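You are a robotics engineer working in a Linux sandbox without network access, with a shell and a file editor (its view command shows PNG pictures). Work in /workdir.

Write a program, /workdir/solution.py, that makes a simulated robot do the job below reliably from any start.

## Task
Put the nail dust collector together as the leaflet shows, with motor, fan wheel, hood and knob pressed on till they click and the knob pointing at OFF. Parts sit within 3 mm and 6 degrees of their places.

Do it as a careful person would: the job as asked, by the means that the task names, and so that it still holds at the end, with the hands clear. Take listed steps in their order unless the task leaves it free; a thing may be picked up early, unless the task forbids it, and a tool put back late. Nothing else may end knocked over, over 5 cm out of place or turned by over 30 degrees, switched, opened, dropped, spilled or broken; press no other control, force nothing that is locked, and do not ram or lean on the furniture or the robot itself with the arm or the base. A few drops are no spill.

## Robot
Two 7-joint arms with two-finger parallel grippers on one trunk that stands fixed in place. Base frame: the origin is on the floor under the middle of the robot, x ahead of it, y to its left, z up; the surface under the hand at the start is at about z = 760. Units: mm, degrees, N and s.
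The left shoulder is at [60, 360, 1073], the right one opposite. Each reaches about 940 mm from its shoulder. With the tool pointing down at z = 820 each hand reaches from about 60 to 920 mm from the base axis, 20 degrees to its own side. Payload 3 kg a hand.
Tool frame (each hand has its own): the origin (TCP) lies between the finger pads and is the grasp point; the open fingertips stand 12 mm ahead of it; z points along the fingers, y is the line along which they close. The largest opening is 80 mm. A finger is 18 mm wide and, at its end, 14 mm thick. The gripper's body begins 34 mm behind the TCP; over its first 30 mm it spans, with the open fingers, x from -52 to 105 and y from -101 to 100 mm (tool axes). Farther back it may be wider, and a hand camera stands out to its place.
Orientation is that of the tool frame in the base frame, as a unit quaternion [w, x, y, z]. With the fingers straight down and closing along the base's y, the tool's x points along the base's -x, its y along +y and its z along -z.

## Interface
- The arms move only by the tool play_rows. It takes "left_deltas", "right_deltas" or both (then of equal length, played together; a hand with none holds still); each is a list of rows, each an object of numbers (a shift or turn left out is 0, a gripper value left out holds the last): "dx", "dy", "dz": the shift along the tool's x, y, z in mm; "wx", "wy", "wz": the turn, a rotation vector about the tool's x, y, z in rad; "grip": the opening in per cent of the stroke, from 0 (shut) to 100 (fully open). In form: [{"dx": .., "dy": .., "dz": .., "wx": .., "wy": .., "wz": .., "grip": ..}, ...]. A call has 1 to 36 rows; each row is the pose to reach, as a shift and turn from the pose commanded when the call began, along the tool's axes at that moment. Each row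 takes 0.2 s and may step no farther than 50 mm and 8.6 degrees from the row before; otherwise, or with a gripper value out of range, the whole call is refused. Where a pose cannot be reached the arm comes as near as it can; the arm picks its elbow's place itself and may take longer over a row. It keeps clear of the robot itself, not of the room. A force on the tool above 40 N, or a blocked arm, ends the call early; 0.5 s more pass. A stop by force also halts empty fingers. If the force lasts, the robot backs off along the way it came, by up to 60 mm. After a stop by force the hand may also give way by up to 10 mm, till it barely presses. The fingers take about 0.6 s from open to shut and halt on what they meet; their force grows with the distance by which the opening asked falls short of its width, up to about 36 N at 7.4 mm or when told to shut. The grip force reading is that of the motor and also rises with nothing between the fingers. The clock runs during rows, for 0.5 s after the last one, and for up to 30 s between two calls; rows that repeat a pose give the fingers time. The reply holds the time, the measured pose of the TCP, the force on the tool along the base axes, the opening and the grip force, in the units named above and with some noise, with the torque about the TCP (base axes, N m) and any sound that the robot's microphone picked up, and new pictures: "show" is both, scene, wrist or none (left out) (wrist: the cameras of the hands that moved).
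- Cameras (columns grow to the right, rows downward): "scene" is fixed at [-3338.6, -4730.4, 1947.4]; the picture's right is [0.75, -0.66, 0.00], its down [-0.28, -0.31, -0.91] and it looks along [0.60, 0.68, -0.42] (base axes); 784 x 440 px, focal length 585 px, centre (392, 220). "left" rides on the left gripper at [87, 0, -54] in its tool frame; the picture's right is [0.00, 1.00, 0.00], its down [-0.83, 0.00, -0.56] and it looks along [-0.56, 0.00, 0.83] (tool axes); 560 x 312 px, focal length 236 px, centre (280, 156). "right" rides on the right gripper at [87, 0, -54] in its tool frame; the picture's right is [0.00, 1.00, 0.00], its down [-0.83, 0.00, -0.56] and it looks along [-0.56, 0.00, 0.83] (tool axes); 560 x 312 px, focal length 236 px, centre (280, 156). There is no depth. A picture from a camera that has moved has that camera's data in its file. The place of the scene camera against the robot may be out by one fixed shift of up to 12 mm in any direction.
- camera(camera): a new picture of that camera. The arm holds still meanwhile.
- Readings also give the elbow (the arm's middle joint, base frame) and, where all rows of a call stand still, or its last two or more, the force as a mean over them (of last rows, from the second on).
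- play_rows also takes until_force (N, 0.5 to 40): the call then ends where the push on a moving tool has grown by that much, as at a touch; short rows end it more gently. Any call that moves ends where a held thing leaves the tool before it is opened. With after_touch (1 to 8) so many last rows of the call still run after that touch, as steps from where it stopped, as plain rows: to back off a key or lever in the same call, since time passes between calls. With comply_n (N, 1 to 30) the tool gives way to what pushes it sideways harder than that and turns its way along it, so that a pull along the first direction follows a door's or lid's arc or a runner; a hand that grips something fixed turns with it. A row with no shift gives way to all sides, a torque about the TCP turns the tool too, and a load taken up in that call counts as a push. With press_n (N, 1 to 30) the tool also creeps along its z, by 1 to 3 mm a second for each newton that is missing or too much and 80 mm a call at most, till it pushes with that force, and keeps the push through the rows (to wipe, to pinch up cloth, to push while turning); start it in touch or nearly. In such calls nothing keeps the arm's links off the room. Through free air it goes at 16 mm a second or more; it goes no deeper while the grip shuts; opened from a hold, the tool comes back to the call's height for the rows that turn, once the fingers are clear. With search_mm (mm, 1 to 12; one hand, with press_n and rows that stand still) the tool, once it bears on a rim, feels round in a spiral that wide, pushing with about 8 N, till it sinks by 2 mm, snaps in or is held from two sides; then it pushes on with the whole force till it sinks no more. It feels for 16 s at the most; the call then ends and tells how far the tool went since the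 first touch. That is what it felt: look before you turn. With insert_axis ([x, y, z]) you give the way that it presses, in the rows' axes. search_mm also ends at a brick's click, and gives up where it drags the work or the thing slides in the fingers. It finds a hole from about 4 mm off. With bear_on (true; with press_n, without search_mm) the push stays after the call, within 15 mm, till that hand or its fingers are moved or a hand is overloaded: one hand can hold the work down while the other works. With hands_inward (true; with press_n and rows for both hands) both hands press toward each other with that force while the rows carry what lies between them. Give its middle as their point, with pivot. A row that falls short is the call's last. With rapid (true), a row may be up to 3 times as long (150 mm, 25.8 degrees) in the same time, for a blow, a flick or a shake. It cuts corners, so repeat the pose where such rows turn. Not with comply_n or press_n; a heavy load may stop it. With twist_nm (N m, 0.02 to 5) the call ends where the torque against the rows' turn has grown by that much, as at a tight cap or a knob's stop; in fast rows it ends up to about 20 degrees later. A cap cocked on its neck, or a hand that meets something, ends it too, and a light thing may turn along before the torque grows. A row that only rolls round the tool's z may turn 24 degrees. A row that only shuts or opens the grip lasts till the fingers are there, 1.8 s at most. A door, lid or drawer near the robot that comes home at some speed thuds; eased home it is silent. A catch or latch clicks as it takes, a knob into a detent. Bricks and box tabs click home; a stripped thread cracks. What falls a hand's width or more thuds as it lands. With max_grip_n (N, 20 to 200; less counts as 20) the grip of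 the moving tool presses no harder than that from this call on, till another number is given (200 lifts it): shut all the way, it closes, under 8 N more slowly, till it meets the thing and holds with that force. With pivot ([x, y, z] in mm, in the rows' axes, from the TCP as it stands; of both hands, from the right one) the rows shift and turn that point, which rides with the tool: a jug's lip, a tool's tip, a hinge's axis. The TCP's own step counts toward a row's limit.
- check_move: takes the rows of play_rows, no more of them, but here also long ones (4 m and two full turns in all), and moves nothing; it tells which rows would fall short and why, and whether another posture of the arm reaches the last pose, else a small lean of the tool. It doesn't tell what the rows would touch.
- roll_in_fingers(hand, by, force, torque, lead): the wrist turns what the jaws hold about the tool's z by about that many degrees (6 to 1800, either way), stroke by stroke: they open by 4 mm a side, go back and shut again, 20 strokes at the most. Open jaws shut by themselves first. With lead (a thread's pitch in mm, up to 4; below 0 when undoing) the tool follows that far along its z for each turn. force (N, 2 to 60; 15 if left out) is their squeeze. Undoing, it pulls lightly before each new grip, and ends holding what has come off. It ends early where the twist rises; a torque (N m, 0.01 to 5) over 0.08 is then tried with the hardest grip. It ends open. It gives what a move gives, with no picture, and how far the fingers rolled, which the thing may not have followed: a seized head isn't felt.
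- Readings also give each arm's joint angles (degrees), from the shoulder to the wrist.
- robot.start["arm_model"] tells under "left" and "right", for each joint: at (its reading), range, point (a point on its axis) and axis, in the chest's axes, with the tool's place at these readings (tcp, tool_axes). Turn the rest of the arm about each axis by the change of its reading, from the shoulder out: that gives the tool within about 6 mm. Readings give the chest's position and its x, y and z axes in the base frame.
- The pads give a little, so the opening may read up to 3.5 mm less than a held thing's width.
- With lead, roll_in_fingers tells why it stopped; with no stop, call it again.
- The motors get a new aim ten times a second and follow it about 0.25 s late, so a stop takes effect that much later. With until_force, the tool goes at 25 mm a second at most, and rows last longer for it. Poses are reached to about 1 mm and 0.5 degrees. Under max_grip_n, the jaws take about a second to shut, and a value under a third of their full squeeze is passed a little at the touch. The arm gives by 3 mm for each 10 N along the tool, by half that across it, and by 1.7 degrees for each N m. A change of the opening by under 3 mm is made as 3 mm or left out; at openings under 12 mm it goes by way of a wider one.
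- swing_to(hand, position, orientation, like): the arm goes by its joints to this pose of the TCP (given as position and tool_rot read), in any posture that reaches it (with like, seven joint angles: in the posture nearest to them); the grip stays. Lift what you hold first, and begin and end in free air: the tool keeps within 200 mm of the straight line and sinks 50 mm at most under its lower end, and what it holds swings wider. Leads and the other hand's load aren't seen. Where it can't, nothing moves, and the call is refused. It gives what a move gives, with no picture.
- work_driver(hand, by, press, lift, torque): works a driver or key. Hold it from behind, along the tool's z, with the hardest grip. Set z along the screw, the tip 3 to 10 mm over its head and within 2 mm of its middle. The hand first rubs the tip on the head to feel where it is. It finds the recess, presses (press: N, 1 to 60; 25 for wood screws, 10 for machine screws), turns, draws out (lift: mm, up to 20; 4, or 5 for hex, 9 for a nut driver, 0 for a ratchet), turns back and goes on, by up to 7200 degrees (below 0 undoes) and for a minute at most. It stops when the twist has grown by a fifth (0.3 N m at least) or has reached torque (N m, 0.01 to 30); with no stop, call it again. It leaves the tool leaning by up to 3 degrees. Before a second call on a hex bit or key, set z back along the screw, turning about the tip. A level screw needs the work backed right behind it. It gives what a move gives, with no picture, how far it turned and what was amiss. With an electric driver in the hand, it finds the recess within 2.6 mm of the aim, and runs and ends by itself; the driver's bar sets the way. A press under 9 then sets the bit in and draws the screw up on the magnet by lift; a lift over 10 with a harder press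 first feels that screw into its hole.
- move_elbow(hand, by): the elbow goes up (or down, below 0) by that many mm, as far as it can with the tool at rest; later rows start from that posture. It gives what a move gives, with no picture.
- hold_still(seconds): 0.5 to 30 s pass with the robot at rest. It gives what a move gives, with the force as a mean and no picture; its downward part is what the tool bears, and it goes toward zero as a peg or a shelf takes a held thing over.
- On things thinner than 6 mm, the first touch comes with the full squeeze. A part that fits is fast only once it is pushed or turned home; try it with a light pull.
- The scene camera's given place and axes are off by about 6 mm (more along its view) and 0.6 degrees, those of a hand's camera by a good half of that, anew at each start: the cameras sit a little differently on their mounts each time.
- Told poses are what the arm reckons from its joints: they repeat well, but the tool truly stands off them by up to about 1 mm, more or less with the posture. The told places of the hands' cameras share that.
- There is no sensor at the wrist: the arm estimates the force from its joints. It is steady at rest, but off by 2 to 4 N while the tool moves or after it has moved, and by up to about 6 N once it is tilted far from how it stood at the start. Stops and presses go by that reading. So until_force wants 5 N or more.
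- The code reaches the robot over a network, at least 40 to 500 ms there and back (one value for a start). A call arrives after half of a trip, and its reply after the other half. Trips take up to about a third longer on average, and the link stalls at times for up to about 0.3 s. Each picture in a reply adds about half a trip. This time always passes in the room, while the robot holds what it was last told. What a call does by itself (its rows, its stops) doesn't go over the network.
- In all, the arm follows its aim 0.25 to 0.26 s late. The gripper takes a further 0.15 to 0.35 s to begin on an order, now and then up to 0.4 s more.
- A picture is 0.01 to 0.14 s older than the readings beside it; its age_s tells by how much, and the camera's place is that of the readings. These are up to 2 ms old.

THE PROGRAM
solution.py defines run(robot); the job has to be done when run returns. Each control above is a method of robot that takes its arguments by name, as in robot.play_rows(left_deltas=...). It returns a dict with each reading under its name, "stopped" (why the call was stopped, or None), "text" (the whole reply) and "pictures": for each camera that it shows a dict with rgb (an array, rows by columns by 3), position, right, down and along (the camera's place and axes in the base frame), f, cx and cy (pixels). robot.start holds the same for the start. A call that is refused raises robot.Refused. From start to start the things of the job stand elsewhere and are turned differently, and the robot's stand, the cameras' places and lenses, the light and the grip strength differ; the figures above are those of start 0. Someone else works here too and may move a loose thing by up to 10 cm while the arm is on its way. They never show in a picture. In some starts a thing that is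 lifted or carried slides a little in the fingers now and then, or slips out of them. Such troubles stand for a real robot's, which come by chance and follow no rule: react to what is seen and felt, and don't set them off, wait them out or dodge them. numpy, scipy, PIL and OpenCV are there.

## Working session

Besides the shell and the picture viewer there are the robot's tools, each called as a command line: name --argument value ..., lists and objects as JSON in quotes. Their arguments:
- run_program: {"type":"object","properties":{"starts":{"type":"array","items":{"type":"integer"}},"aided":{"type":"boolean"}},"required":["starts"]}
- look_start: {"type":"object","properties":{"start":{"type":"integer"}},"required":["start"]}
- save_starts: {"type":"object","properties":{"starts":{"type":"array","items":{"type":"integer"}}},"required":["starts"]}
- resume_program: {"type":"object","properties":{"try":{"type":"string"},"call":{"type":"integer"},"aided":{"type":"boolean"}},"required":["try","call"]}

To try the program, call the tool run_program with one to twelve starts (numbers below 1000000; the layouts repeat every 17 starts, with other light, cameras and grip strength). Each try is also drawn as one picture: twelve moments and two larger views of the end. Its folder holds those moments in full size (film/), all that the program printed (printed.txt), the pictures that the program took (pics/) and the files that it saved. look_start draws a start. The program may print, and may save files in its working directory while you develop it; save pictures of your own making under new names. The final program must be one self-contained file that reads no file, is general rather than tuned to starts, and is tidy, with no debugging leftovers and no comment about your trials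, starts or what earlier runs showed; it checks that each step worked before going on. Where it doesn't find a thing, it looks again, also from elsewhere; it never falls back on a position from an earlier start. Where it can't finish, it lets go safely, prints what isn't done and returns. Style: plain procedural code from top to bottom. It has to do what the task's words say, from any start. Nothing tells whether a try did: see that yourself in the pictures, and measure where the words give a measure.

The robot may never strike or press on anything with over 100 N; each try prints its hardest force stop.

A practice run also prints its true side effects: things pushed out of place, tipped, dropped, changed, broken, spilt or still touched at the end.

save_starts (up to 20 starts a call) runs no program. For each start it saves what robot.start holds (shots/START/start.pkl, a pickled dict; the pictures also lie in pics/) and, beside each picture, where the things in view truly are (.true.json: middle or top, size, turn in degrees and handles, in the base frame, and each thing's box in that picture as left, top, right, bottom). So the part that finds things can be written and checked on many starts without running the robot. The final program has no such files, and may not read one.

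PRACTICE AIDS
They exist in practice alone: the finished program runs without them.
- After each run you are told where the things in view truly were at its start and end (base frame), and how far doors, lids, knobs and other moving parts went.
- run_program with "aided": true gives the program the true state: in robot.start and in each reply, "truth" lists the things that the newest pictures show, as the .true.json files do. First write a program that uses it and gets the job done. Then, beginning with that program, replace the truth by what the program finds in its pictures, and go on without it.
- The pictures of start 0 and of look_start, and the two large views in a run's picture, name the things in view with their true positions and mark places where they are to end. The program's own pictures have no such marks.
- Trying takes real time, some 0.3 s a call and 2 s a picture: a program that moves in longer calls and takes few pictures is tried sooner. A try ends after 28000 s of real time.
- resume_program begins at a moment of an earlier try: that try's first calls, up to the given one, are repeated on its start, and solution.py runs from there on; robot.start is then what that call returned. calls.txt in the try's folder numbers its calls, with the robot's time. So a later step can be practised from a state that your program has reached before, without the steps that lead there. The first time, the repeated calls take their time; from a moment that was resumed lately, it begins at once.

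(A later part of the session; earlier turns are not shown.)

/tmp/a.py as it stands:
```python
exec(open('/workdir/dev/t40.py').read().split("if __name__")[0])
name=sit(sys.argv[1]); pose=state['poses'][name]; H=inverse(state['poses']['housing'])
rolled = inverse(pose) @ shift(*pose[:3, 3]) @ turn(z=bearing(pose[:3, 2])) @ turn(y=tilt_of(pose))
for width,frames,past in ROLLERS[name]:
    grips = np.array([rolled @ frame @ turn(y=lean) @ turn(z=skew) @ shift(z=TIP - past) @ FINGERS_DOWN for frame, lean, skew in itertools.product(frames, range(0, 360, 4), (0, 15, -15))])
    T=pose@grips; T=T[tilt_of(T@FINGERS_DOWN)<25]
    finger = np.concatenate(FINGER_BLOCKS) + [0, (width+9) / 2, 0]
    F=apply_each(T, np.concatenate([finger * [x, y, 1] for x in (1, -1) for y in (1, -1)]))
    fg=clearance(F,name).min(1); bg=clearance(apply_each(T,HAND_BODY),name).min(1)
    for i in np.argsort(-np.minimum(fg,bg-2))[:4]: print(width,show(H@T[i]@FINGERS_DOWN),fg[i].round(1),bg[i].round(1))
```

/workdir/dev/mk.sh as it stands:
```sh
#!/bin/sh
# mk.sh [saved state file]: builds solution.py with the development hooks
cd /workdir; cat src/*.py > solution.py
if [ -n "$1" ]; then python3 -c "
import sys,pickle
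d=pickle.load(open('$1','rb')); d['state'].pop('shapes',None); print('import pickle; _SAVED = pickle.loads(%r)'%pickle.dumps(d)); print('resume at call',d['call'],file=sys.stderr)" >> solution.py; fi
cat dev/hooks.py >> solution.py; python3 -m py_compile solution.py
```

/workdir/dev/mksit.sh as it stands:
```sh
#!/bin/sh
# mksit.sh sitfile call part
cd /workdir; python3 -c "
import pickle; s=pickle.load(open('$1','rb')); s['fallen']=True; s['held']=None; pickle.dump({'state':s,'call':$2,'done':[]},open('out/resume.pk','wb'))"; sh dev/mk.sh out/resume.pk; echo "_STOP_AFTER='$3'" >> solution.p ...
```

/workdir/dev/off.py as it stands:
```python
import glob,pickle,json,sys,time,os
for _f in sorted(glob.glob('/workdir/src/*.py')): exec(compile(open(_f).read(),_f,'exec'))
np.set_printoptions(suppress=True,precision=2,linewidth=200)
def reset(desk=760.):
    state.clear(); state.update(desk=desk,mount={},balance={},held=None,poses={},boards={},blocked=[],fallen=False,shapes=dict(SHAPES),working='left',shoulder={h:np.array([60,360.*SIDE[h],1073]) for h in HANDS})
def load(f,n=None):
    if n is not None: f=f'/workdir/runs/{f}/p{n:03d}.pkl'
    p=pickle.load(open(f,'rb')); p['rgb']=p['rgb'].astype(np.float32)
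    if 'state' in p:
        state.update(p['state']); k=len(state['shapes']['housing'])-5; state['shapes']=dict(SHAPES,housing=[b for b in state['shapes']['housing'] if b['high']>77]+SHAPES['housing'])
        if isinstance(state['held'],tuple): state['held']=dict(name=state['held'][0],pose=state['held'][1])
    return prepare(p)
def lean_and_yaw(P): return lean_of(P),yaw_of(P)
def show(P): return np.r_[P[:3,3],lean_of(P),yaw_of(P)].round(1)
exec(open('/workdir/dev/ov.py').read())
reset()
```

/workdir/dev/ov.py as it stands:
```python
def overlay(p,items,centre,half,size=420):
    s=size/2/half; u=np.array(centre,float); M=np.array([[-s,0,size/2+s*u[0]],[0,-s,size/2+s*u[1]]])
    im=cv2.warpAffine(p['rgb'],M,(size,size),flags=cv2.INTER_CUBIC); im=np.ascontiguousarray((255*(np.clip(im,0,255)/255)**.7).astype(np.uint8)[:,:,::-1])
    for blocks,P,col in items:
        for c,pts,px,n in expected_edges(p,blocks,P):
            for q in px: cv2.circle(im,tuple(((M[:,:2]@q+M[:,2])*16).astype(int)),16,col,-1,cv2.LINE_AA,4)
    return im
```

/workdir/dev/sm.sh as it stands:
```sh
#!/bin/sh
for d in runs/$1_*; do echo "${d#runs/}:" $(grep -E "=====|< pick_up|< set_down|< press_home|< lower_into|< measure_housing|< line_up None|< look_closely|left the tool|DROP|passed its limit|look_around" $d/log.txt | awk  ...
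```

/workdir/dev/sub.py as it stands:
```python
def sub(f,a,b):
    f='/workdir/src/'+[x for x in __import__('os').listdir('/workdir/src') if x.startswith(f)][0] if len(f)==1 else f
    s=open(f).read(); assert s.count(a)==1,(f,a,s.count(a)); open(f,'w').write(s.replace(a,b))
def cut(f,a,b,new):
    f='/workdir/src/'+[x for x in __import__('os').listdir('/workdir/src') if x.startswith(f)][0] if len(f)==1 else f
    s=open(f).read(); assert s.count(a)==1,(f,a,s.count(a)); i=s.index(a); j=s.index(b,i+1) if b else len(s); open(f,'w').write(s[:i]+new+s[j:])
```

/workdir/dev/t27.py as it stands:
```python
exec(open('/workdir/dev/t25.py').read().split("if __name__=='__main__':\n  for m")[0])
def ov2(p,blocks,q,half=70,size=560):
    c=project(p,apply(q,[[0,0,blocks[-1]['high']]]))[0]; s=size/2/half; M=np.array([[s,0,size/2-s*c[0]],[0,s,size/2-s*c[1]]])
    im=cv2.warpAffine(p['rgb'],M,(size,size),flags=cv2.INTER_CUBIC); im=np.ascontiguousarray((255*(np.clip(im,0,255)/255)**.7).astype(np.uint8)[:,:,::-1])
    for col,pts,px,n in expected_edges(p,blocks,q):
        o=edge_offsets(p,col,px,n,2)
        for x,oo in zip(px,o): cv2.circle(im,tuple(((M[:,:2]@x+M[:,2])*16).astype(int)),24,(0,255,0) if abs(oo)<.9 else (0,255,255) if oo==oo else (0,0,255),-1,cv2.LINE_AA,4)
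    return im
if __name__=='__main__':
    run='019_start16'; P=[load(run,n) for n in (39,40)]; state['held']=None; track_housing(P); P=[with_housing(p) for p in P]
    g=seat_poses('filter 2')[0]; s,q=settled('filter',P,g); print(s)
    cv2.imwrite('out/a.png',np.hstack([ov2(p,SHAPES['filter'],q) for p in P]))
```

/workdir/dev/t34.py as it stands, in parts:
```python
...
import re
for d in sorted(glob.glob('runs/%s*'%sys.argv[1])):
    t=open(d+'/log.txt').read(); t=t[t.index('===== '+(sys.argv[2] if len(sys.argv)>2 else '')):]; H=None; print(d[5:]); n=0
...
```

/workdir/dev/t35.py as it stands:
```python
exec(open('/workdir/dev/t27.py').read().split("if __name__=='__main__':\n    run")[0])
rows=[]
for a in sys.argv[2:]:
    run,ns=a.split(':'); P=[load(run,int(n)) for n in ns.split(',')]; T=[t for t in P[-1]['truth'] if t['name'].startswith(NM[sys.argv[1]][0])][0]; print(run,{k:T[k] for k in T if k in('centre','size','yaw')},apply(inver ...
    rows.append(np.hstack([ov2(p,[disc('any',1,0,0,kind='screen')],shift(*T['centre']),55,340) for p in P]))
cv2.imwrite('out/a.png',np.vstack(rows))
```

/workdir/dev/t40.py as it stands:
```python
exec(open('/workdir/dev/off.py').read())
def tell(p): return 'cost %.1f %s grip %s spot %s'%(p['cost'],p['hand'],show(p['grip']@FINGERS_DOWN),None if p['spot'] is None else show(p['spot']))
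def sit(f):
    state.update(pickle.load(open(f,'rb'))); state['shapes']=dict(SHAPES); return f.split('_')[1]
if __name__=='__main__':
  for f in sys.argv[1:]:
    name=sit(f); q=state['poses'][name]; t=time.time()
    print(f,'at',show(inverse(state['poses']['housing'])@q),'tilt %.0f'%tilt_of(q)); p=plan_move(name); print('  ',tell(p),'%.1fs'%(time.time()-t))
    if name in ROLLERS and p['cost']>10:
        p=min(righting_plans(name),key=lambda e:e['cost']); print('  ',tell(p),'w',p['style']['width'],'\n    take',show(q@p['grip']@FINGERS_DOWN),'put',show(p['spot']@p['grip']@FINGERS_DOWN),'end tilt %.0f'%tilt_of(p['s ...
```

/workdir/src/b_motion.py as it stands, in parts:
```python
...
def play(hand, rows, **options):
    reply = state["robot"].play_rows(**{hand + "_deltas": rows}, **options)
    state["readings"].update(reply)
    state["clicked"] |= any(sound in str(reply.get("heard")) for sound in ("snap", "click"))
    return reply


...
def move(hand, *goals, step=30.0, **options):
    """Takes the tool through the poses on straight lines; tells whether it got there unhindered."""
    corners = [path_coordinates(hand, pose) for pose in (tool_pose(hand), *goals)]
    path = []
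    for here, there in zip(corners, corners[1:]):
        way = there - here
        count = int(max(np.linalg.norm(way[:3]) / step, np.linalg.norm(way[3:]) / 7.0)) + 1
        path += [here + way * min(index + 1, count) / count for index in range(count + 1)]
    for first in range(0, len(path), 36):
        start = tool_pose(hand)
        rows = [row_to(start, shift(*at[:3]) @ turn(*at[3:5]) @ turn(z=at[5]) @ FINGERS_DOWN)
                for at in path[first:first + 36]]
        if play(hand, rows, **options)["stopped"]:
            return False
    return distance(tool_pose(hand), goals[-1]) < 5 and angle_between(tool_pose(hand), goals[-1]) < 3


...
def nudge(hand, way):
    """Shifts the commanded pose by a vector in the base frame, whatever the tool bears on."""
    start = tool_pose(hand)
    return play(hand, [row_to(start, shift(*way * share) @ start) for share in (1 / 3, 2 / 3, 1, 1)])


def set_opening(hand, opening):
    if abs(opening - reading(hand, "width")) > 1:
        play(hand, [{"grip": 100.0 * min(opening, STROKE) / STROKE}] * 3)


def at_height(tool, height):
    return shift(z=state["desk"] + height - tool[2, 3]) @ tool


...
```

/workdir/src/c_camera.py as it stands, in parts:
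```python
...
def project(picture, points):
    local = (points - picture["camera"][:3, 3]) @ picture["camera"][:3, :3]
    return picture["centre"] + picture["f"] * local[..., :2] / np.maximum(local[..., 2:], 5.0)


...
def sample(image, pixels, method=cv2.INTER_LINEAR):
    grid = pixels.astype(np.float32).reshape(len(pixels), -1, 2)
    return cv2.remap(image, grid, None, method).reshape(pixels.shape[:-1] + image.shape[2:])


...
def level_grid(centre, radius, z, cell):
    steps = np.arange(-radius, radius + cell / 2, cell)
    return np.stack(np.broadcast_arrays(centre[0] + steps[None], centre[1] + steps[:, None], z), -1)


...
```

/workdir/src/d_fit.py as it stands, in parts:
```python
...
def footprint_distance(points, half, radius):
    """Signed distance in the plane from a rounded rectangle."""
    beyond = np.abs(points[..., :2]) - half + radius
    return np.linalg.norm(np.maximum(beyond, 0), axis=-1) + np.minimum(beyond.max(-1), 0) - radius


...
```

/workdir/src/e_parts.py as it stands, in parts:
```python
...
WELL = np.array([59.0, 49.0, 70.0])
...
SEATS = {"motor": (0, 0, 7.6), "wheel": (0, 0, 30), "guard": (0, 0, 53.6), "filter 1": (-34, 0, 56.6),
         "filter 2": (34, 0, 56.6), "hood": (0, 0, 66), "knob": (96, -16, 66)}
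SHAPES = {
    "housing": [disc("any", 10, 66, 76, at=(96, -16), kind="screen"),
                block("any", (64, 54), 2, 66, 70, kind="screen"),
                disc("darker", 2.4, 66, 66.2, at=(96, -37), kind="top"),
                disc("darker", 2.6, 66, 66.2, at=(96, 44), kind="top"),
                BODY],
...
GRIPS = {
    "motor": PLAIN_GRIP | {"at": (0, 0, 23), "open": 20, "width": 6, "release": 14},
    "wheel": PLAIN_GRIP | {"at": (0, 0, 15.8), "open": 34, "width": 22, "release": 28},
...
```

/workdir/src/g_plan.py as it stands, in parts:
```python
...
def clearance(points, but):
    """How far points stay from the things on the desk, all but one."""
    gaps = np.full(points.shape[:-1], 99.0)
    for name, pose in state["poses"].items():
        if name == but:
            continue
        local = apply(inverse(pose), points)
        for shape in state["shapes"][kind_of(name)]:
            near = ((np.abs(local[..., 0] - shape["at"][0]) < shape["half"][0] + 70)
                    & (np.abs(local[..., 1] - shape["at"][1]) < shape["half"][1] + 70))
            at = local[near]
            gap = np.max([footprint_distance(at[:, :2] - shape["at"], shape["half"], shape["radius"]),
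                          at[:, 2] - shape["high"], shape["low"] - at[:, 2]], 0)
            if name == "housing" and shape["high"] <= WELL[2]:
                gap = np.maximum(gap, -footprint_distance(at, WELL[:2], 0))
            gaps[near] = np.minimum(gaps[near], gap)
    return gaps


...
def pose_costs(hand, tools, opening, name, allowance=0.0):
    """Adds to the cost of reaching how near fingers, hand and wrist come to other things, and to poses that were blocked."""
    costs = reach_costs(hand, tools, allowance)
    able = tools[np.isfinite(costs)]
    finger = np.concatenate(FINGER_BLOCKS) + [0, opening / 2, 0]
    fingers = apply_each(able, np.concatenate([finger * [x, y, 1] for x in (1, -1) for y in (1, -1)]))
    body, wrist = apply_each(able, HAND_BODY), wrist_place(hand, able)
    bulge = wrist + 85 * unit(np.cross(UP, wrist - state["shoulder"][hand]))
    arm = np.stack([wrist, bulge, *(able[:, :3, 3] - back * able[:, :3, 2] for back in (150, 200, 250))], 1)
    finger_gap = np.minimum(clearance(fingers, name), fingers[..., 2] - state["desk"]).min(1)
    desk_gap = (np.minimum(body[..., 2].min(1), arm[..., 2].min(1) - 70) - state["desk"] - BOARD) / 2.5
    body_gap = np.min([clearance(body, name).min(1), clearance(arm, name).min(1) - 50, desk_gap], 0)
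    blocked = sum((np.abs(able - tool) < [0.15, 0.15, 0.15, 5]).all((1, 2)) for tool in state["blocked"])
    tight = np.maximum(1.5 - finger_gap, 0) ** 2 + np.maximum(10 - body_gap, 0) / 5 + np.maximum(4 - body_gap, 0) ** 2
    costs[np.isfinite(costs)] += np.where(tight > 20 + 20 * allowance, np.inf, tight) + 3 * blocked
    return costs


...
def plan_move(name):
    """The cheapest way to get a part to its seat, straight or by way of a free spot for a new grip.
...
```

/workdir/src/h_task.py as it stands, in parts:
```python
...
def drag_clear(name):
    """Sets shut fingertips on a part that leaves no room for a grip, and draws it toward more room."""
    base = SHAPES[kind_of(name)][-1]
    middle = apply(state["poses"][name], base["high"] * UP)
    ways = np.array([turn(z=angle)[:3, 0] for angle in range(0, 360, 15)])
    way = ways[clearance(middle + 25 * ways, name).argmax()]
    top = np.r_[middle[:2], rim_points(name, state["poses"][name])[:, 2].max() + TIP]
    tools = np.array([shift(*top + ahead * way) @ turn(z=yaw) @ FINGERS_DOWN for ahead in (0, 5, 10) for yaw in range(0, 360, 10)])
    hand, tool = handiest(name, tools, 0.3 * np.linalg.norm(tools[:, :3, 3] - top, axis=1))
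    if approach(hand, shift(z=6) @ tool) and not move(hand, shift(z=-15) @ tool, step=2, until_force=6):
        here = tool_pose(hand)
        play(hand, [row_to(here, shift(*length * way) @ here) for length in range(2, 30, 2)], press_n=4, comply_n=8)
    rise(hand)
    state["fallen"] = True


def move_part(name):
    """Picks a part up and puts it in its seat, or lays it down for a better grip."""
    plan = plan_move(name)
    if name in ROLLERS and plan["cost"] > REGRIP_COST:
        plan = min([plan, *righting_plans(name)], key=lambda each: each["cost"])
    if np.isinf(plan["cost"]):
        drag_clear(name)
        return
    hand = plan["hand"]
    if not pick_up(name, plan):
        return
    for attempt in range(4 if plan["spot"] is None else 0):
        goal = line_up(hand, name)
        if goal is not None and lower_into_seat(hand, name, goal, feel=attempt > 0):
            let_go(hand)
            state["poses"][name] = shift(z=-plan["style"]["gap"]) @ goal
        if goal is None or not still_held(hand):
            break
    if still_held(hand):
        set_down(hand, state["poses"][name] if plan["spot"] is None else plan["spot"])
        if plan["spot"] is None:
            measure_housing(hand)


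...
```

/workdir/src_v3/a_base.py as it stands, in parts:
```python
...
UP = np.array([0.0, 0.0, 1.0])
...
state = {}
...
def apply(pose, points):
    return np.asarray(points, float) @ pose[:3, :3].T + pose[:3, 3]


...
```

```bash
cd /workdir; grep -n -E "#10[0-9]|#11[0-9]|#12[0-9]|#13[0-2]|#15[7-9]|#16[0-3]" runs/023_start11/log.txt | cut -c1-200; grep -B12 "#113" runs/023_start11/log.txt | grep -v "#" | cut -c1-200; python3 /tmp/a.py 2>/dev/null; cat > dev/tr.py <<'E'
import pickle,glob,sys
for run in sys.argv[2:]:
  last=None
  for f in sorted(glob.glob('runs/%s/p*.pkl'%run)):
    p=pickle.load(open(f,'rb'))
    t=[(x['centre'],x.get('yaw')) for x in p['truth'] or [] if x['name'].startswith(sys.argv[1])]
    if t!=last: print(run,p['n'],t)
    last=t
E
python3 dev/tr.py "fan motor" 023_start11
```

```text
94:      #100 pic10 left [610.0, 270.3, 821.0, 32.6, 18.9, -59.7] q [21.0, 38.0, -5.0, 102.0, -23.0, 71.0, -29.0]
97:    #101 t=262.4 play_ l n=3 p (609.70, 270.00, 810.60) F (-0.50, -1.50, 0.00) w 34.90
98:    #102 t=265.1 play_ l n=12 until_force=6 p (609.90, 270.50, 792.80) F (-1.00, -2.10, 1.60) w 34.90 STOP stopped in row 11 (left hand): the force on the tool changed by as much as was asked; the 
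100:      #103 t=266.6 play_ l n=3 p (609.90, 270.50, 792.80) F (-1.20, -2.00, 1.40) w 45.00
101:      #104 t=268.0 play_ l n=4 p (609.70, 269.70, 814.70) F (0.00, -1.20, 0.20) w 45.00
102:      #105 t=269.5 play_ l n=5 p (609.80, 269.70, 906.80) F (0.30, -1.00, 0.50) w 45.00
108:    #106 t=271.9 play_ l n=9 p (609.40, 270.00, 956.50) F (0.00, -1.40, 1.20) w 45.00
109:    #107 t=273.4 play_ l n=3 p (609.40, 270.00, 956.50) F (0.00, -1.40, 1.20) w 80.00
110:    #108 pic11 left [609.4, 270.0, 956.5, 0.3, 0.0, -74.2] q [8.0, 10.0, 1.0, 124.0, -1.0, 46.0, -64.0]
111:    #109 t=277.6 play_ l n=18 p (609.90, 270.60, 956.30) F (-0.70, -0.70, -0.40) w 80.00
112:    #110 pic12 left [609.9, 270.6, 956.3, -0.1, 0.2, 25.7] q [16.0, 10.0, -6.0, 124.0, 2.0, 46.0, 34.0]
123:    #111 t=280.3 play_ l n=3 p (609.90, 270.60, 956.30) F (-0.80, -0.70, -0.30) w 49.90
124:    #112 t=284.1 play_ l n=16 p (610.80, 268.70, 906.60) F (0.30, -1.00, 0.40) w 49.90
125:    #113 t=287.8 play_ l n=16 until_force=12 p (611.20, 269.00, 832.30) F (-0.10, -0.70, 0.10) w 49.90
126:    #114 pic13 left [611.2, 269.0, 832.3, -0.4, -0.2, -60.0] q [6.0, 24.0, 3.0, 126.0, -2.0, 30.0, -50.0]
128:    #115 t=289.5 play_ l n=3 p (611.30, 269.00, 832.30) F (-0.40, -0.90, 0.50) w 19.90
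129:    #116 t=291.8 play_ l n=8 until_force=7 p (611.40, 268.90, 806.80) F (0.70, -0.80, 3.50) w 20.10
130:    #117 t=292.7 play_ l n=3 p (611.10, 268.70, 807.00) F (-0.40, -0.50, 1.90) w 6.60 STOP stopped in row 1 (left hand): the force on the tool passed its limit at 40 N (the readings are from after
131:    #118 t=294.1 play_ l n=4 p (611.00, 268.90, 831.90) F (0.70, -1.00, 0.60) w 6.60
134:    #119 t=295.4 play_ l n=4 p (611.00, 269.40, 892.70) F (0.30, -1.80, 0.50) w 6.60
135:    #120 t=298.2 play_ l n=11 p (620.30, 48.60, 893.50) F (0.10, -0.40, 0.60) w 6.60
137:      #121 pic14 left [620.3, 48.6, 893.5, 0.3, -0.0, -61.3] q [23.0, 28.0, 7.0, 106.0, -5.0, 46.0, -29.0]
145:    #122 t=302.1 play_ l n=15 until_force=7 p (619.60, 48.00, 826.20) F (2.70, -1.20, -0.20) w 6.60
146:    #123 t=303.1 play_ l n=2 p (619.00, 49.00, 826.70) F (2.10, -1.20, 0.00) w 6.60
147:    #124 t=305.2 play_ l n=8 until_force=6 p (619.60, 48.30, 814.10) F (1.30, -1.00, 0.30) w 6.60
149:      #125 t=306.5 play_ l n=4 p (619.70, 48.30, 811.00) F (1.20, -1.30, 1.00) w 6.60
150:      #126 t=307.9 play_ l n=4 p (619.50, 48.50, 808.30) F (0.40, -1.40, 0.90) w 6.60
151:      #127 t=309.2 play_ l n=4 p (619.80, 48.50, 805.40) F (0.50, -0.90, 1.10) w 6.60
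152:      #128 t=310.6 play_ l n=4 p (620.00, 48.60, 802.50) F (0.90, -1.00, 2.60) w 6.60
153:      #129 t=311.9 play_ l n=4 p (619.90, 48.50, 802.40) F (1.30, 0.30, 6.00) w 6.60
154:      #130 t=313.3 play_ l n=4 p (620.10, 48.20, 802.30) F (2.10, -0.60, 10.00) w 6.60
155:      #131 t=314.9 play_ l n=4 p (620.50, 48.10, 802.50) F (0.20, -1.30, 1.30) w 6.60 STOP stopped in row 4 (left hand): the force on the tool passed its limit at 40 N (the readings are from after
159:    #132 t=316.4 play_ l n=3 p (620.90, 47.20, 802.30) F (-0.40, -1.60, 1.10) w 13.70
211:    #157 t=358.9 play_ l n=5 p (609.80, 269.70, 906.60) F (-1.10, -2.20, 0.50) w 49.90
212:    #158 t=362.7 play_ l n=16 until_force=12 p (610.20, 268.60, 833.80) F (-0.10, -1.40, 0.50) w 49.90
213:    #159 pic19 left [610.2, 268.6, 833.8, 0.2, -0.1, -60.4] q [8.0, 24.0, 2.0, 126.0, -2.0, 31.0, -50.0]
215:    #160 t=364.5 play_ l n=3 p (611.20, 268.20, 833.90) F (-0.60, -1.20, 1.30) w 19.90
216:    #161 t=366.7 play_ l n=8 until_force=7 p (610.20, 269.90, 806.70) F (0.70, -0.80, 0.70) w 19.90
217:    #162 t=368.2 play_ l n=3 p (610.10, 270.10, 806.70) F (0.60, -0.10, 0.50) w 5.20
218:    #163 t=369.4 play_ l n=4 p (610.40, 269.20, 833.10) F (-0.30, -0.70, -0.60) w 0.00 STOP stopped in row 4 (left hand): the held thing left the tool; the commanded pose is now the measured one
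    > settled motor (pic11, pic12) [609.7, 270.3, 777.3, -25.9, -14.7, -18.1]
    < settled (0.01, [610.7, 267.7, 779.0, -21.7, -15.0, -17.5]) 0.2s
    > settled motor (pic11, pic12) [611.9, 268.8, 770.8, -0.8, -2.6, -0.1]
    < settled (0.74, [610.9, 269.1, 770.9, -0.0, -0.0, -0.3]) 0.2s
  < look_closely ((0.74, [610.9, 269.1, 770.9, -0.0, -0.0, -0.3]), (0.01, [610.7, 267.7, 779.0, -21.7, -15.0, -17.5])) 0.7s
< measure None [610.9, 269.1, 770.9, -0.0, -0.0, -0.3] ERR [0.9, 0.1, -1.1, -0.0] 0.7s
> move_part motor
  > plan_move motor
  < plan_move {cost:0.68, hand:left, grip:[0.0, 0.0, 35.0, -0.0, 0.0, -60.0], spot:None} 0.4s
  > pick_up motor {cost:0.68, hand:left, grip:[0.0, 0.0, 35.0, -0.0, 0.0, -60.0], spot:None}
023_start11 1 [([617.0, 53.0, 788.0], 119.0)]
023_start11 6 [([701.0, 307.0, 818.0], -144.0)]
023_start11 7 [([699.0, 307.0, 790.0], -143.0)]
023_start11 10 [([605.0, 278.0, 823.0], -109.0)]
023_start11 11 [([610.0, 269.0, 789.0], -105.0)]
023_start11 20 [([612.0, 269.0, 789.0], -106.0)]
023_start11 25 [([618.0, 49.0, 876.0], -108.0)]
```

```bash
cd /workdir; cat > dev/t41.py <<'E'
import re,glob,sys,numpy as np
part=sys.argv[1]
for d in sorted(sum([glob.glob('runs/%s_*'%r) for r in sys.argv[2:]],[])):
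    L=open(d+'/log.txt').read().split('\n'); desks=[float(l.split()[-2]) for l in L if '< calibrate' in l]; out=[]
    for i,l in enumerate(L):
        if '> pick_up '+part in l:
            m=[x for x in L[:i] if '< measure None' in x][-1]; a=re.findall(r'\[([^\]]*)\]',m); z=float(a[0].split(',')[2]); e=float(a[1].split(',')[2])
            j=next(k for k in range(i,len(L)) if '< pick_up' in L[k]); R=[x for x in L[i:j] if 'play_' in x]
            k=[n for n,x in enumerate(R) if 'until_force=7' in x]
            if not k or k[0]+1>=len(R): continue
            f=lambda x:[float(v) for v in re.findall(r'F \(([^\)]*)\)',x)[0].split(',')][2]; p=lambda x:float(re.findall(r'p \(([^\)]*)\)',x)[0].split(',')[2]); k=k[0]
            out.append('%s z-desk %.1f err %.1f tcp-z %.1f dF %.1f %.1f %s'%(re.findall(r'hand:(\w)',l)[0],z-desks[-1],e,p(R[k])-z,f(R[k])-f(R[k-1]),f(R[k+1])-f(R[k-1]),'STOP'*('STOP' in R[k]+R[k+1])))
    print(d[5:],'%.1f'%(desks[0]-desks[1]),' | '.join(out))
E
python3 dev/t41.py motor 020 021 022; python3 dev/t41.py wheel 021; python3 dev/t41.py guard 021
```

```text
020_start12 -0.3 r z-desk 5.0 err -0.1 tcp-z 35.8 dF 0.4 0.6 
020_start13 -0.1 l z-desk 5.5 err -0.2 tcp-z 36.8 dF 0.8 0.5 
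020_start14 0.4 l z-desk 5.6 err -0.8 tcp-z 34.8 dF 1.9 1.8 
020_start15 0.2 l z-desk 5.9 err 0.3 tcp-z 35.2 dF -0.5 -0.5 
020_start16 0.1 l z-desk 5.3 err -1.4 tcp-z 35.4 dF 1.2 1.6 
020_start5 1.1 l z-desk 5.9 err -1.0 tcp-z 36.9 dF 0.8 0.8 
020_start8 0.8 l z-desk 6.3 err -0.2 tcp-z 34.6 dF -1.7 -0.5 
020_start9 -0.5 l z-desk 6.0 err -0.1 tcp-z 35.7 dF -0.4 -0.3 
021_start120 0.2 l z-desk 5.6 err -0.3 tcp-z 35.1 dF -0.9 -0.7 
021_start121 -0.1 l z-desk 3.0 err 0.3 tcp-z 36.2 dF -0.5 -0.5 
021_start122 0.2 l z-desk 5.9 err -0.0 tcp-z 34.4 dF -1.1 -1.0 
021_start123 -0.8 r z-desk 4.9 err -0.4 tcp-z 35.4 dF -0.9 -1.0 
021_start125 0.7 l z-desk 6.3 err -0.3 tcp-z 34.6 dF 1.1 1.7 
021_start126 -0.1 l z-desk 5.7 err -0.5 tcp-z 35.3 dF 0.5 0.7 
021_start129 0.0 l z-desk 5.8 err -0.8 tcp-z 36.4 dF -1.2 -1.3 
021_start130 0.5 l z-desk 6.2 err -0.1 tcp-z 35.1 dF 0.4 0.8 
022_start0 -0.4 l z-desk 5.6 err 0.2 tcp-z 35.1 dF 2.2 2.1 
022_start11 -0.1 l z-desk 5.5 err 0.1 tcp-z 35.5 dF -1.0 -1.0  | l z-desk 16.5 err 9.5 tcp-z 34.8 dF 2.5 2.7  | l z-desk 15.8 err 9.0 tcp-z 34.4 dF 3.0 2.7  | l z-desk 16.0 err 9.1 tcp-z 34.4 dF 2.6 3.9  | l z-desk 16.3 err 9.2 tcp-z 35.3 dF 2.7 2.9  | l z-desk 15.9 err 8.9 tcp-z 36.6 dF -0.8 -0.4 STOP | r z-desk 16.1 err 9.0 tcp-z 35.6 dF 1.0 1.2 STOP
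022_start15 0.2 l z-desk 6.2 err 0.5 tcp-z 34.6 dF 1.3 1.4 
022_start16 0.0 l z-desk 5.7 err -1.1 tcp-z 35.3 dF 0.3 0.4 
022_start2 -0.5 l z-desk 3.2 err 0.6 tcp-z 35.7 dF -0.4 -0.5  | l z-desk 3.2 err -0.6 tcp-z 35.2 dF -0.2 0.0  | r z-desk -1.2 err -1.5 tcp-z 35.3 dF 1.0 0.7  | r z-desk 0.1 err -0.3 tcp-z 36.4 dF 1.1 1.6 
022_start6 0.1 l z-desk 6.1 err 0.2 tcp-z 34.7 dF 0.5 0.8 
022_start7 -0.3 l z-desk 5.9 err 0.1 tcp-z 35.1 dF 0.6 0.5 
022_start9 -0.6 l z-desk 6.2 err -0.1 tcp-z 35.2 dF -0.1 -0.1  | l z-desk 23.6 err -2.9 tcp-z 43.8 dF -1.0 -2.1 STOP
021_start120 0.2 l z-desk 6.1 err -0.3 tcp-z 28.2 dF 0.1 -0.6 
021_start121 -0.1 l z-desk 5.6 err -0.3 tcp-z 28.8 dF 1.2 1.3 
021_start122 0.2 l z-desk 5.9 err 0.5 tcp-z 28.2 dF -0.2 -0.2 
021_start123 -0.8 r z-desk 5.1 err -0.7 tcp-z 27.4 dF 1.1 1.3 
021_start125 0.7 l z-desk 6.0 err -0.1 tcp-z 28.4 dF 0.2 0.1 
021_start126 -0.1 l z-desk 6.2 err 0.5 tcp-z 27.3 dF -0.2 -0.2 
021_start129 0.0 l z-desk 5.9 err -0.2 tcp-z 28.7 dF 2.1 2.4 
021_start130 0.5 l z-desk 6.3 err -0.5 tcp-z 28.6 dF -1.5 -1.1 
021_start120 0.2 l z-desk 10.8 err -0.7 tcp-z 18.3 dF 0.9 1.1 
021_start121 -0.1 l z-desk 11.8 err -1.1 tcp-z 16.1 dF 0.4 0.6 
021_start122 0.2 l z-desk 10.7 err 0.2 tcp-z 19.0 dF 0.9 0.9 
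021_start123 -0.8 r z-desk 11.5 err -1.3 tcp-z 19.7 dF 2.1 2.1 
021_start125 0.7 l z-desk 12.3 err -0.8 tcp-z 17.1 dF 0.4 0.8 
021_start126 -0.1 l z-desk 7.5 err -0.3 tcp-z 15.9 dF 2.0 1.8 
021_start129 0.0 l z-desk 7.8 err -0.4 tcp-z 14.9 dF -0.2 0.0  | l z-desk 4.0 err -1.1 tcp-z 17.4 dF 0.4 0.3 
021_start130 0.5 l z-desk 11.7 err -1.1 tcp-z 15.6 dF -0.7 -0.3 
```

```bash
cd /workdir; cat > /tmp/e.py <<'E'
exec(open('/workdir/dev/sub.py').read())
sub('b','''def at_height(''','''def grasp(hand):
    """Shuts the fingers; where their tips catch on something, again from a little higher."""
    for _ in range(3):
        if not play(hand, [{"grip": 0.0}] * 3)["stopped"]:
            return
        nudge(hand, UP)


def at_height(''')
sub('h','''        return False
    set_opening(hand, 0)
    miss''','''        return False
    grasp(hand)
    miss''')
sub('e','"at": (0, 0, 23),','"at": (0, 0, 23.7),')
E
python3 /tmp/e.py; grep -n "pic22" runs/017_start7/log.txt | head -1 | cut -c1-100; sh dev/mksit.sh out/sit_motor_022_9.pk 59 motor
```

```text
112:      #55 pic22 left [685.1, 120.8, 1093.5, 0.0, 0.4, -80.8] q [12.0, 22.0, 11.0, 86.0, -4.0, 73resume at call 59
```

resume_program --try "022_start9" --call 59 --aided true

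```text
start 9: the program ran to its end; ended at 679 s after 172 calls; force stops 0; side effects: none; picture: runs/024_start9/film.png
truly, at the start (base frame, mm): dust collector housing middle [657.0, 25.0, 798.0], turned -96.0 degrees; fan guard middle [649.0, 396.0, 778.0], turned -85.0 degrees; filter cassette middle [564.0, -338.0, 777.0], turned -81.0 degrees; filter cassette middle [693.0, -344.0, 777.0], turned 5.0 degrees; fan motor middle [571.0, 188.0, 783.0], turned -90.0 degrees; fan wheel middle [657.0, 215.0, 776.0], turned -22.0 degrees; grille hood middle [604.0, -190.0, 783.0], turned -61.0 degrees; speed knob middle [569.0, 263.0, 774.0], turned 0.0 degrees; blue parts board middle [642.0, -261.0, 763.0], turned -85.0 degrees; teal parts board middle [631.0, 283.0, 766.0], turned -90.0 degrees; cotton pad middle [821.0, -364.0, 763.0], its own corners [[786.0, -341.0, 763.0], [796.0, -391.0, 763.0], [857.0, -386.0, 763.0], [846.0, -337.0, 763.0]], 100% lying open; cotton pad middle [821.0, -295.0, 764.0], its own corners [[790.0, -267.0, 763.0], [791.0, -316.0, 763.0], [852.0, -323.0, 763.0], [850.0, -273.0, 763.0]], 100% lying open; instrument tray middle [827.0, -512.0, 775.0], turned -90.0 degrees
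truly, at the end (base frame, mm): dust collector housing middle [655.0, 27.0, 798.0], turned -95.0 degrees; fan guard middle [649.0, 396.0, 778.0], turned -85.0 degrees; filter cassette middle [564.0, -338.0, 777.0], turned -81.0 degrees; filter cassette middle [693.0, -344.0, 777.0], turned 5.0 degrees; fan motor middle [632.0, 86.0, 786.0], turned -135.0 degrees; fan wheel middle [657.0, 215.0, 776.0], turned -22.0 degrees; grille hood middle [604.0, -190.0, 783.0], turned -61.0 degrees; speed knob middle [569.0, 263.0, 774.0], turned 0.0 degrees; dust collector leaflet middle [610.0, 690.0, 893.0], turned -88.0 degrees
Stopped: the motor won't go into its place. Not fitted: motor, wheel, guard, filter 1, filter 2, hood, knob.
calls [231, 40] cpu 140
```

```bash
cd /workdir; sh dev/sm.sh 024; grep -E "STOP|HEARD|< measure|< pick_up|< set_down|held moved|< look_at|> pick_up|drag|press_n| w 0.00" runs/024_start9/log.txt | cut -c1-170 | head -50; python3 dev/t35.py motor 024_start9:1,5,9,13,37
```

```text
024_start9: | motor: .62 pick_! .66 pick_! .53 pick_! .62 pick_! .58 pick_! .61 pick_! .68 pick_! .51 pick_! .58 pick_! .66 pick_! .68 pick_! .68 pick_! .53 pick_! .67 pick_!
< measure None [646.2, 71.9, 785.8, 61.9, 63.2, -56.9] ERR [0.0, -0.2, -0.7, -0.0] 13.1s
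  > pick_up motor {cost:48.53, hand:right, grip:[16.2, -3.0, 11.1, -16.4, -88.5, -88.5], spot:[584.6, 195.5, 783.7, 63.6, -63.6, 57.5]}
    #75 t=216.2 play_ r n=8 until_force=7 p (638.20, 80.90, 826.20) F (0.50, 1.20, -0.50) w 31.60 STOP stopped in row 3 (right hand): the force on the tool changed by as 
  < pick_up False 0.1s
< measure None [645.1, 72.2, 784.5, 62.6, 62.9, -57.0] ERR [-1.0, 0.2, -1.8, 0.0] 0.5s
  > pick_up motor {cost:49.41, hand:left, grip:[16.2, -2.9, 11.1, -15.8, -88.6, 91.9], spot:[584.6, 195.5, 783.7, -63.6, 63.6, 32.9]}
    #88 t=254.3 play_ l n=9 until_force=7 p (637.50, 81.10, 827.60) F (0.90, -0.20, 0.30) w 31.30 STOP stopped in row 2 (left hand): the force on the tool changed by as m
  < pick_up False 0.1s
< measure None [643.3, 71.8, 785.1, 64.5, 62.0, -58.1] ERR [-0.4, 0.1, -1.1, -0.0] 0.7s
  > pick_up motor {cost:53.41, hand:right, grip:[16.3, -2.9, 11.1, 15.6, 88.6, 68.0], spot:[584.6, 195.5, 783.7, 63.6, -63.6, 57.0]}
    #100 t=290.7 play_ r n=8 until_force=7 p (635.70, 80.40, 825.70) F (0.10, 1.50, 0.40) w 31.30 STOP stopped in row 3 (right hand): the force on the tool changed by as 
  < pick_up False 0.1s
< measure None [643.6, 72.9, 784.5, 63.1, 62.9, -56.9] ERR [-0.4, 0.9, -1.8, 0.0] 0.5s
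  > pick_up motor {cost:51.71, hand:left, grip:[16.3, -2.8, 11.1, 15.2, 88.7, -111.7], spot:[584.6, 195.5, 783.7, 63.6, -63.6, 56.7]}
    #110 t=325.9 play_ l n=16 until_force=12 p (636.30, 81.90, 842.60) F (0.40, -0.10, -1.20) w 31.60 STOP stopped in row 14 (left hand): the force on the tool changed by
  < pick_up False 0.0s
< measure None [643.7, 71.9, 784.7, 62.3, 62.3, -56.6] ERR [-0.3, -0.0, -1.9, 0.0] 0.7s
  > pick_up motor {cost:55.00, hand:right, grip:[16.0, -3.9, 11.1, -21.2, -87.5, -79.6], spot:[584.6, 195.5, 783.7, 63.6, -63.6, 56.6]}
    #120 t=361.3 play_ r n=16 until_force=12 p (634.80, 80.80, 840.60) F (1.60, 0.70, 2.50) w 31.60 STOP stopped in row 15 (right hand): the force on the tool changed by 
  < pick_up False 0.0s
< measure None [643.5, 73.0, 784.9, 62.3, 63.6, -55.6] ERR [-0.7, 0.9, -1.4, 0.0] 0.5s
  > pick_up motor {cost:54.89, hand:right, grip:[16.3, -2.6, 11.1, -14.4, -88.8, -87.2], spot:[584.6, 195.5, 783.7, 63.6, -63.6, 56.2]}
    #132 t=391.5 play_ r n=8 until_force=7 p (635.50, 81.60, 825.90) F (0.80, 0.50, 1.00) w 31.30 STOP stopped in row 3 (right hand): the force on the tool changed by as 
  < pick_up False 0.1s
< measure None [643.0, 72.9, 785.0, 63.6, 63.1, -56.4] ERR [-1.0, 0.9, -1.2, -0.0] 0.5s
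  > pick_up motor {cost:54.77, hand:left, grip:[16.3, -2.6, 11.1, -14.4, -88.8, 92.8], spot:[584.6, 195.5, 783.7, 63.6, -63.6, 56.2]}
    #142 t=427.3 play_ l n=16 until_force=12 p (634.60, 81.80, 842.40) F (0.70, 1.80, 0.00) w 31.60 STOP stopped in row 15 (left hand): the force on the tool changed by a
  < pick_up False 0.0s
< measure None [643.2, 71.6, 784.5, 63.0, 62.2, -56.1] ERR [-0.7, -0.3, -2.0, 0.0] 0.7s
  > pick_up motor {cost:56.13, hand:left, grip:[16.1, -3.7, 11.1, -19.9, -87.8, 101.2], spot:[596.5, 323.1, 783.7, 77.9, -45.0, 70.8]}
    #155 t=462.4 play_ l n=8 until_force=7 p (635.20, 79.30, 826.80) F (0.70, 1.70, -0.90) w 31.60 STOP stopped in row 2 (left hand): the force on the tool changed by as 
  < pick_up False 0.1s
< measure None [643.8, 72.3, 783.4, 63.3, 62.7, -55.6] ERR [-0.2, -0.6, -2.9, -0.0] 0.8s
  > pick_up motor {cost:60.55, hand:right, grip:[16.1, -3.5, 11.1, -19.3, -87.9, -78.4], spot:[584.6, 195.5, 783.7, -63.6, 63.6, 34.6]}
    #169 t=502.6 play_ r n=8 until_force=7 p (635.70, 79.50, 825.30) F (0.90, 1.30, 0.10) w 30.70 STOP stopped in row 3 (right hand): the force on the tool changed by as 
  < pick_up False 0.1s
< measure None [643.3, 73.5, 784.9, 63.5, 62.3, -55.9] ERR [-0.6, 0.6, -1.4, 0.0] 0.5s
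  > pick_up motor {cost:58.98, hand:right, grip:[16.3, -2.4, 11.1, -13.0, -89.1, -86.3], spot:[584.6, 195.5, 783.7, 63.6, -63.6, 55.3]}
    #180 t=531.2 play_ r n=8 until_force=7 p (635.90, 82.40, 826.10) F (-0.30, 0.50, 0.40) w 31.60 STOP stopped in row 3 (right hand): the force on the tool changed by as
  < pick_up False 0.1s
< measure None [643.4, 74.1, 785.2, 63.3, 62.6, -55.7] ERR [-0.6, 0.2, -1.1, 0.0] 0.5s
  > pick_up motor {cost:60.75, hand:left, grip:[16.3, -2.4, 11.1, -13.0, -89.1, 93.7], spot:[584.6, 195.5, 783.7, -63.6, 63.6, 34.7]}
    #190 t=566.6 play_ l n=16 until_force=12 p (635.70, 82.90, 837.50) F (1.20, 0.50, -0.70) w 31.00 STOP stopped in row 15 (left hand): the force on the tool changed by 
  < pick_up False 0.0s
< measure None [642.9, 72.6, 783.9, 65.0, 61.9, -56.5] ERR [-0.8, -1.1, -2.2, 0.0] 0.7s
  > pick_up motor {cost:59.36, hand:left, grip:[16.1, -3.5, 11.1, -18.9, -88.0, 101.9], spot:[596.5, 323.1, 783.7, 77.9, -45.0, 70.1]}
    #203 t=602.5 play_ l n=8 until_force=7 p (634.50, 79.70, 826.20) F (0.60, 1.30, 0.10) w 31.00 STOP stopped in row 2 (left hand): the force on the tool changed by as m
  < pick_up False 0.1s
< measure None [643.1, 72.4, 784.1, 63.5, 61.3, -56.1] ERR [-0.7, -1.4, -2.4, -0.0] 0.7s
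  > pick_up motor {cost:64.96, hand:right, grip:[16.1, -3.5, 11.1, -18.9, -88.0, -78.1], spot:[584.6, 195.5, 783.7, 63.6, -63.6, 55.1]}
024_start9 {'centre': [632.0, 86.0, 786.0], 'size': [36.0, 36.0, 34.0], 'yaw': -135.0} [-35.1  -29.17  25.92]
```

View /workdir/out/a.png

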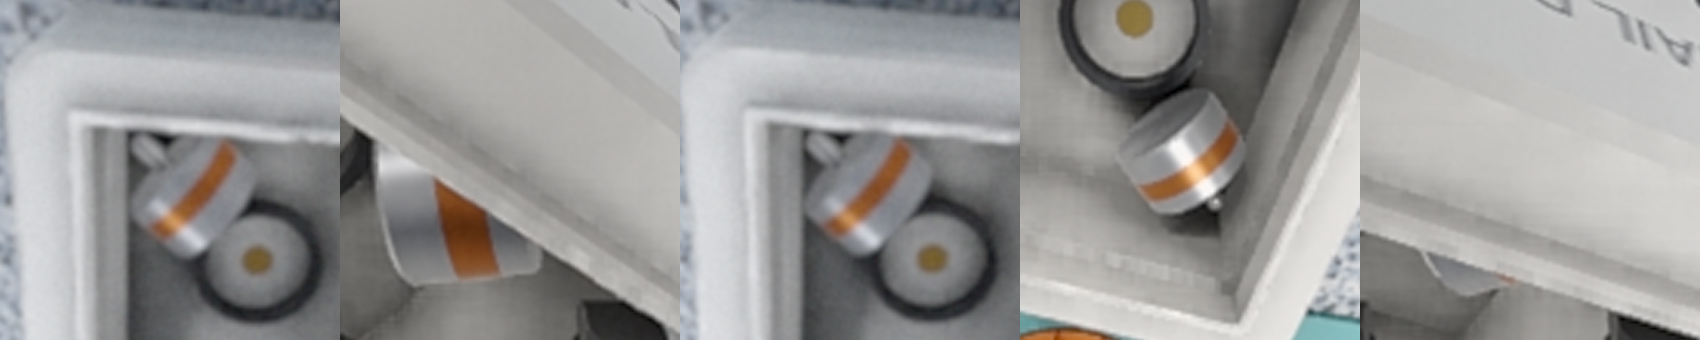

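```bash
cd /workdir; cat > /tmp/a.py <<'E'
exec(open('/workdir/dev/off.py').read())
ims=[]
for n in (1,2,3,4):
    p=load('024_start9',n); H=state['poses']['housing']; g=apply(H,level_grid((0,0),75,53.6,1/3.))
    im=sample(p['rgb'],project(p,g),cv2.INTER_CUBIC); im=np.ascontiguousarray(np.clip((im-60)*1.5,0,255).astype(np.uint8)[:,:,::-1])
    for v in (45,50,55,60):
        for s in (1,-1):
            c=int(225+s*v*3); cv2.line(im,(c,215),(c,235),(0,0,255),1); cv2.line(im,(215,c),(235,c),(0,0,255),1)
    ims.append(im)
cv2.imwrite('out/a.png',np.hstack(ims))
E
python3 /tmp/a.py
```

```text
(no output)
```

View /workdir/out/a.png

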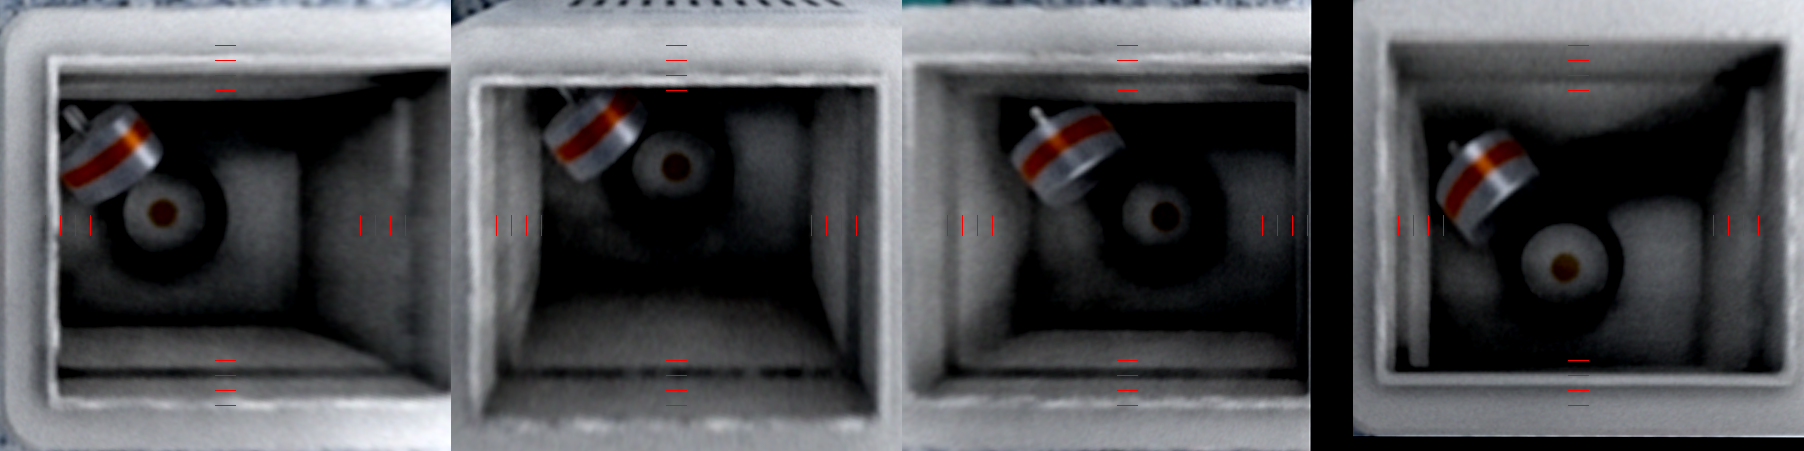

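```bash
cd /workdir; cat > /tmp/e.py <<'E'
exec(open('/workdir/dev/sub.py').read())
sub('g','''-footprint_distance(at, WELL[:2], 0))''','''-footprint_distance(at, np.where(at[:, 2:] < LEDGE[2], LEDGE[:2], WELL[:2]), 0))''')
sub('e','''RIM = [''','''LEDGE = np.array([54.0, 46.0, 56.0])
RIM = [''')
sub('g','''    costs[np.isfinite(costs)] += np.where(tight > 20 + 20 * allowance, np.inf, tight) + 3 * blocked''',
'''    costs[np.isfinite(costs)] += np.where(np.minimum(finger_gap + 1.5, body_gap) < -allowance, np.inf, tight) + 3 * blocked''')
sub('h','''    if np.isinf(plan["cost"]):
        drag_clear''','''    if np.isinf(plan["cost"]) or len(state["blocked"]) > 2:
        drag_clear''')
sub('h','''    state["fallen"] = True
''','''    state.update(fallen=True, blocked=[])
''')
E
python3 /tmp/e.py; python3 dev/t40.py out/sit_motor_022_11.pk out/sit_motor_022_9.pk; cat > dev/t42.py <<'E'
exec(open('/workdir/dev/t40.py').read().split("if __name__")[0])
for d in sorted(sum([glob.glob('runs/%s*'%r) for r in sys.argv[1:]],[])):
    if not os.path.exists(d+'/map.pk'): continue
    out=[]
    for n in SEATS:
        f=d+'/before_%s.pk'%n.replace(' ','')
        if not os.path.exists(f): continue
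        s=pickle.load(open(f,'rb'))['state']; state.update(s); state['shapes']=dict(SHAPES,housing=[b for b in s['shapes']['housing'] if b['high']>77]+SHAPES['housing']); state['blocked']=[]
        p=plan_move(n); out.append('%s %.1f%s%s'%(n[0]+n[-1],p['cost'],p['hand'][0],'*'*(p['spot'] is not None)))
    print(d[5:],*out,flush=True)
E
python3 dev/t42.py 020 021 022
```

```text
out/sit_motor_022_11.pk at [   5.3   -5.3   34.5  -42.6 -133.8  120.9] tilt 140
   cost inf left grip [ -6.    0.   38.6  -0.  -30.    0. ] spot None 0.4s
   cost 58.9 left grip [  -3.1   -2.8   -2.    92.6 -105.  -162.6] spot [599.9 267.7 795.3 -74.2 -74.2  93.6] w 36 
    take [ 614.5   45.6  805.4   -0.4    0.2 -133.2] put [600.5 267.1 799.9  24.7  24.7 -69. ] end tilt 105 10.7s
out/sit_motor_022_9.pk at [-23.6 -15.7  25.5  70.4 -57.9  98.8] tilt 91
   cost inf left grip [ -6.    0.   38.6  -0.  -30.    0. ] spot None 0.4s
   cost inf left grip [ -0.    0.    9.5   0.   -0.  131.8] spot [ 577.5  188.5  765.7    0.    -0.  -131.8] w 36 
    take [639.5  78.8 785.8 -64.7 -64.3 134.8] put [577.5 188.5 775.2   0.   -0.   -0. ] end tilt 0 8.1s
020_start12 mr 2.8r wl 9.2l gd 26.3l f1 0.7r f2 0.6r hd 0.4r kb 7.5r
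020_start13 mr 3.3l wl 3.1l gd 1.9l f1 5.1r f2 1.9r hd 2.9r kb 7.0l
020_start14 mr 0.5l wl 0.0l gd 0.9l f1 0.0l f2 8.1l hd 0.0l kb 0.0l
020_start15 mr 0.5l wl 0.0l gd 0.1l f1 0.0l f2 6.1r hd 0.5l kb 0.2l
020_start16 mr 0.5l wl 2.0l gd 1.4l f1 0.5r f2 13.8r hd 1.3r kb 8.9l
020_start5 mr 4.6l wl 5.5l gd 6.0l f1 1.2r f2 0.6r hd 0.7r kb 8.2l
020_start8 mr 0.5l wl 0.0l gd 0.8l f1 7.0l f2 2.7r hd 1.1r kb 0.8l
020_start9 mr 0.5l wl 0.0l gd 3.4l f1 0.7r f2 0.7r hd 0.0r kb 0.5l
021_start120 mr 0.5l wl 0.0l gd 4.1l f1 1.7l f2 3.1r hd 1.5l kb 0.4l
021_start121 mr 1.4l wl 0.5l gd 2.4l f1 0.5r f2 1.6r hd 0.4r kb 0.9r
021_start122 mr 0.6l wl 0.0l gd 1.4l f1 11.0r* f2 16.1r* hd 1.3l kb 0.4l
021_start123 mr 1.0r wl 0.1r gd 10.6r f1 0.9r f2 0.6r hd 2.1r kb 0.1r
021_start125 mr 0.5l wl 0.0l gd 1.5l f1 1.2r f2 0.6r hd 0.0r kb 1.1l
021_start126 mr 0.5l wl 0.0l gd 0.0l f1 0.5l f2 1.1r hd 3.8l kb 0.3l
021_start129 mr 3.5l wl 0.6l gd 1.5l f1 1.1l f2 0.7l hd 2.9l kb 2.2l
021_start130 mr 0.5l wl 0.0l gd 0.1l f1 0.7r f2 0.6r hd 2.0r kb 0.5l
022_start0 mr 0.5l
022_start11 mr 0.5l
022_start15 mr 0.5l
022_start16 mr 0.5l
022_start2 mr 1.4l
022_start6 mr 0.5l
022_start7 mr 0.5l
022_start9 mr 0.5l
```

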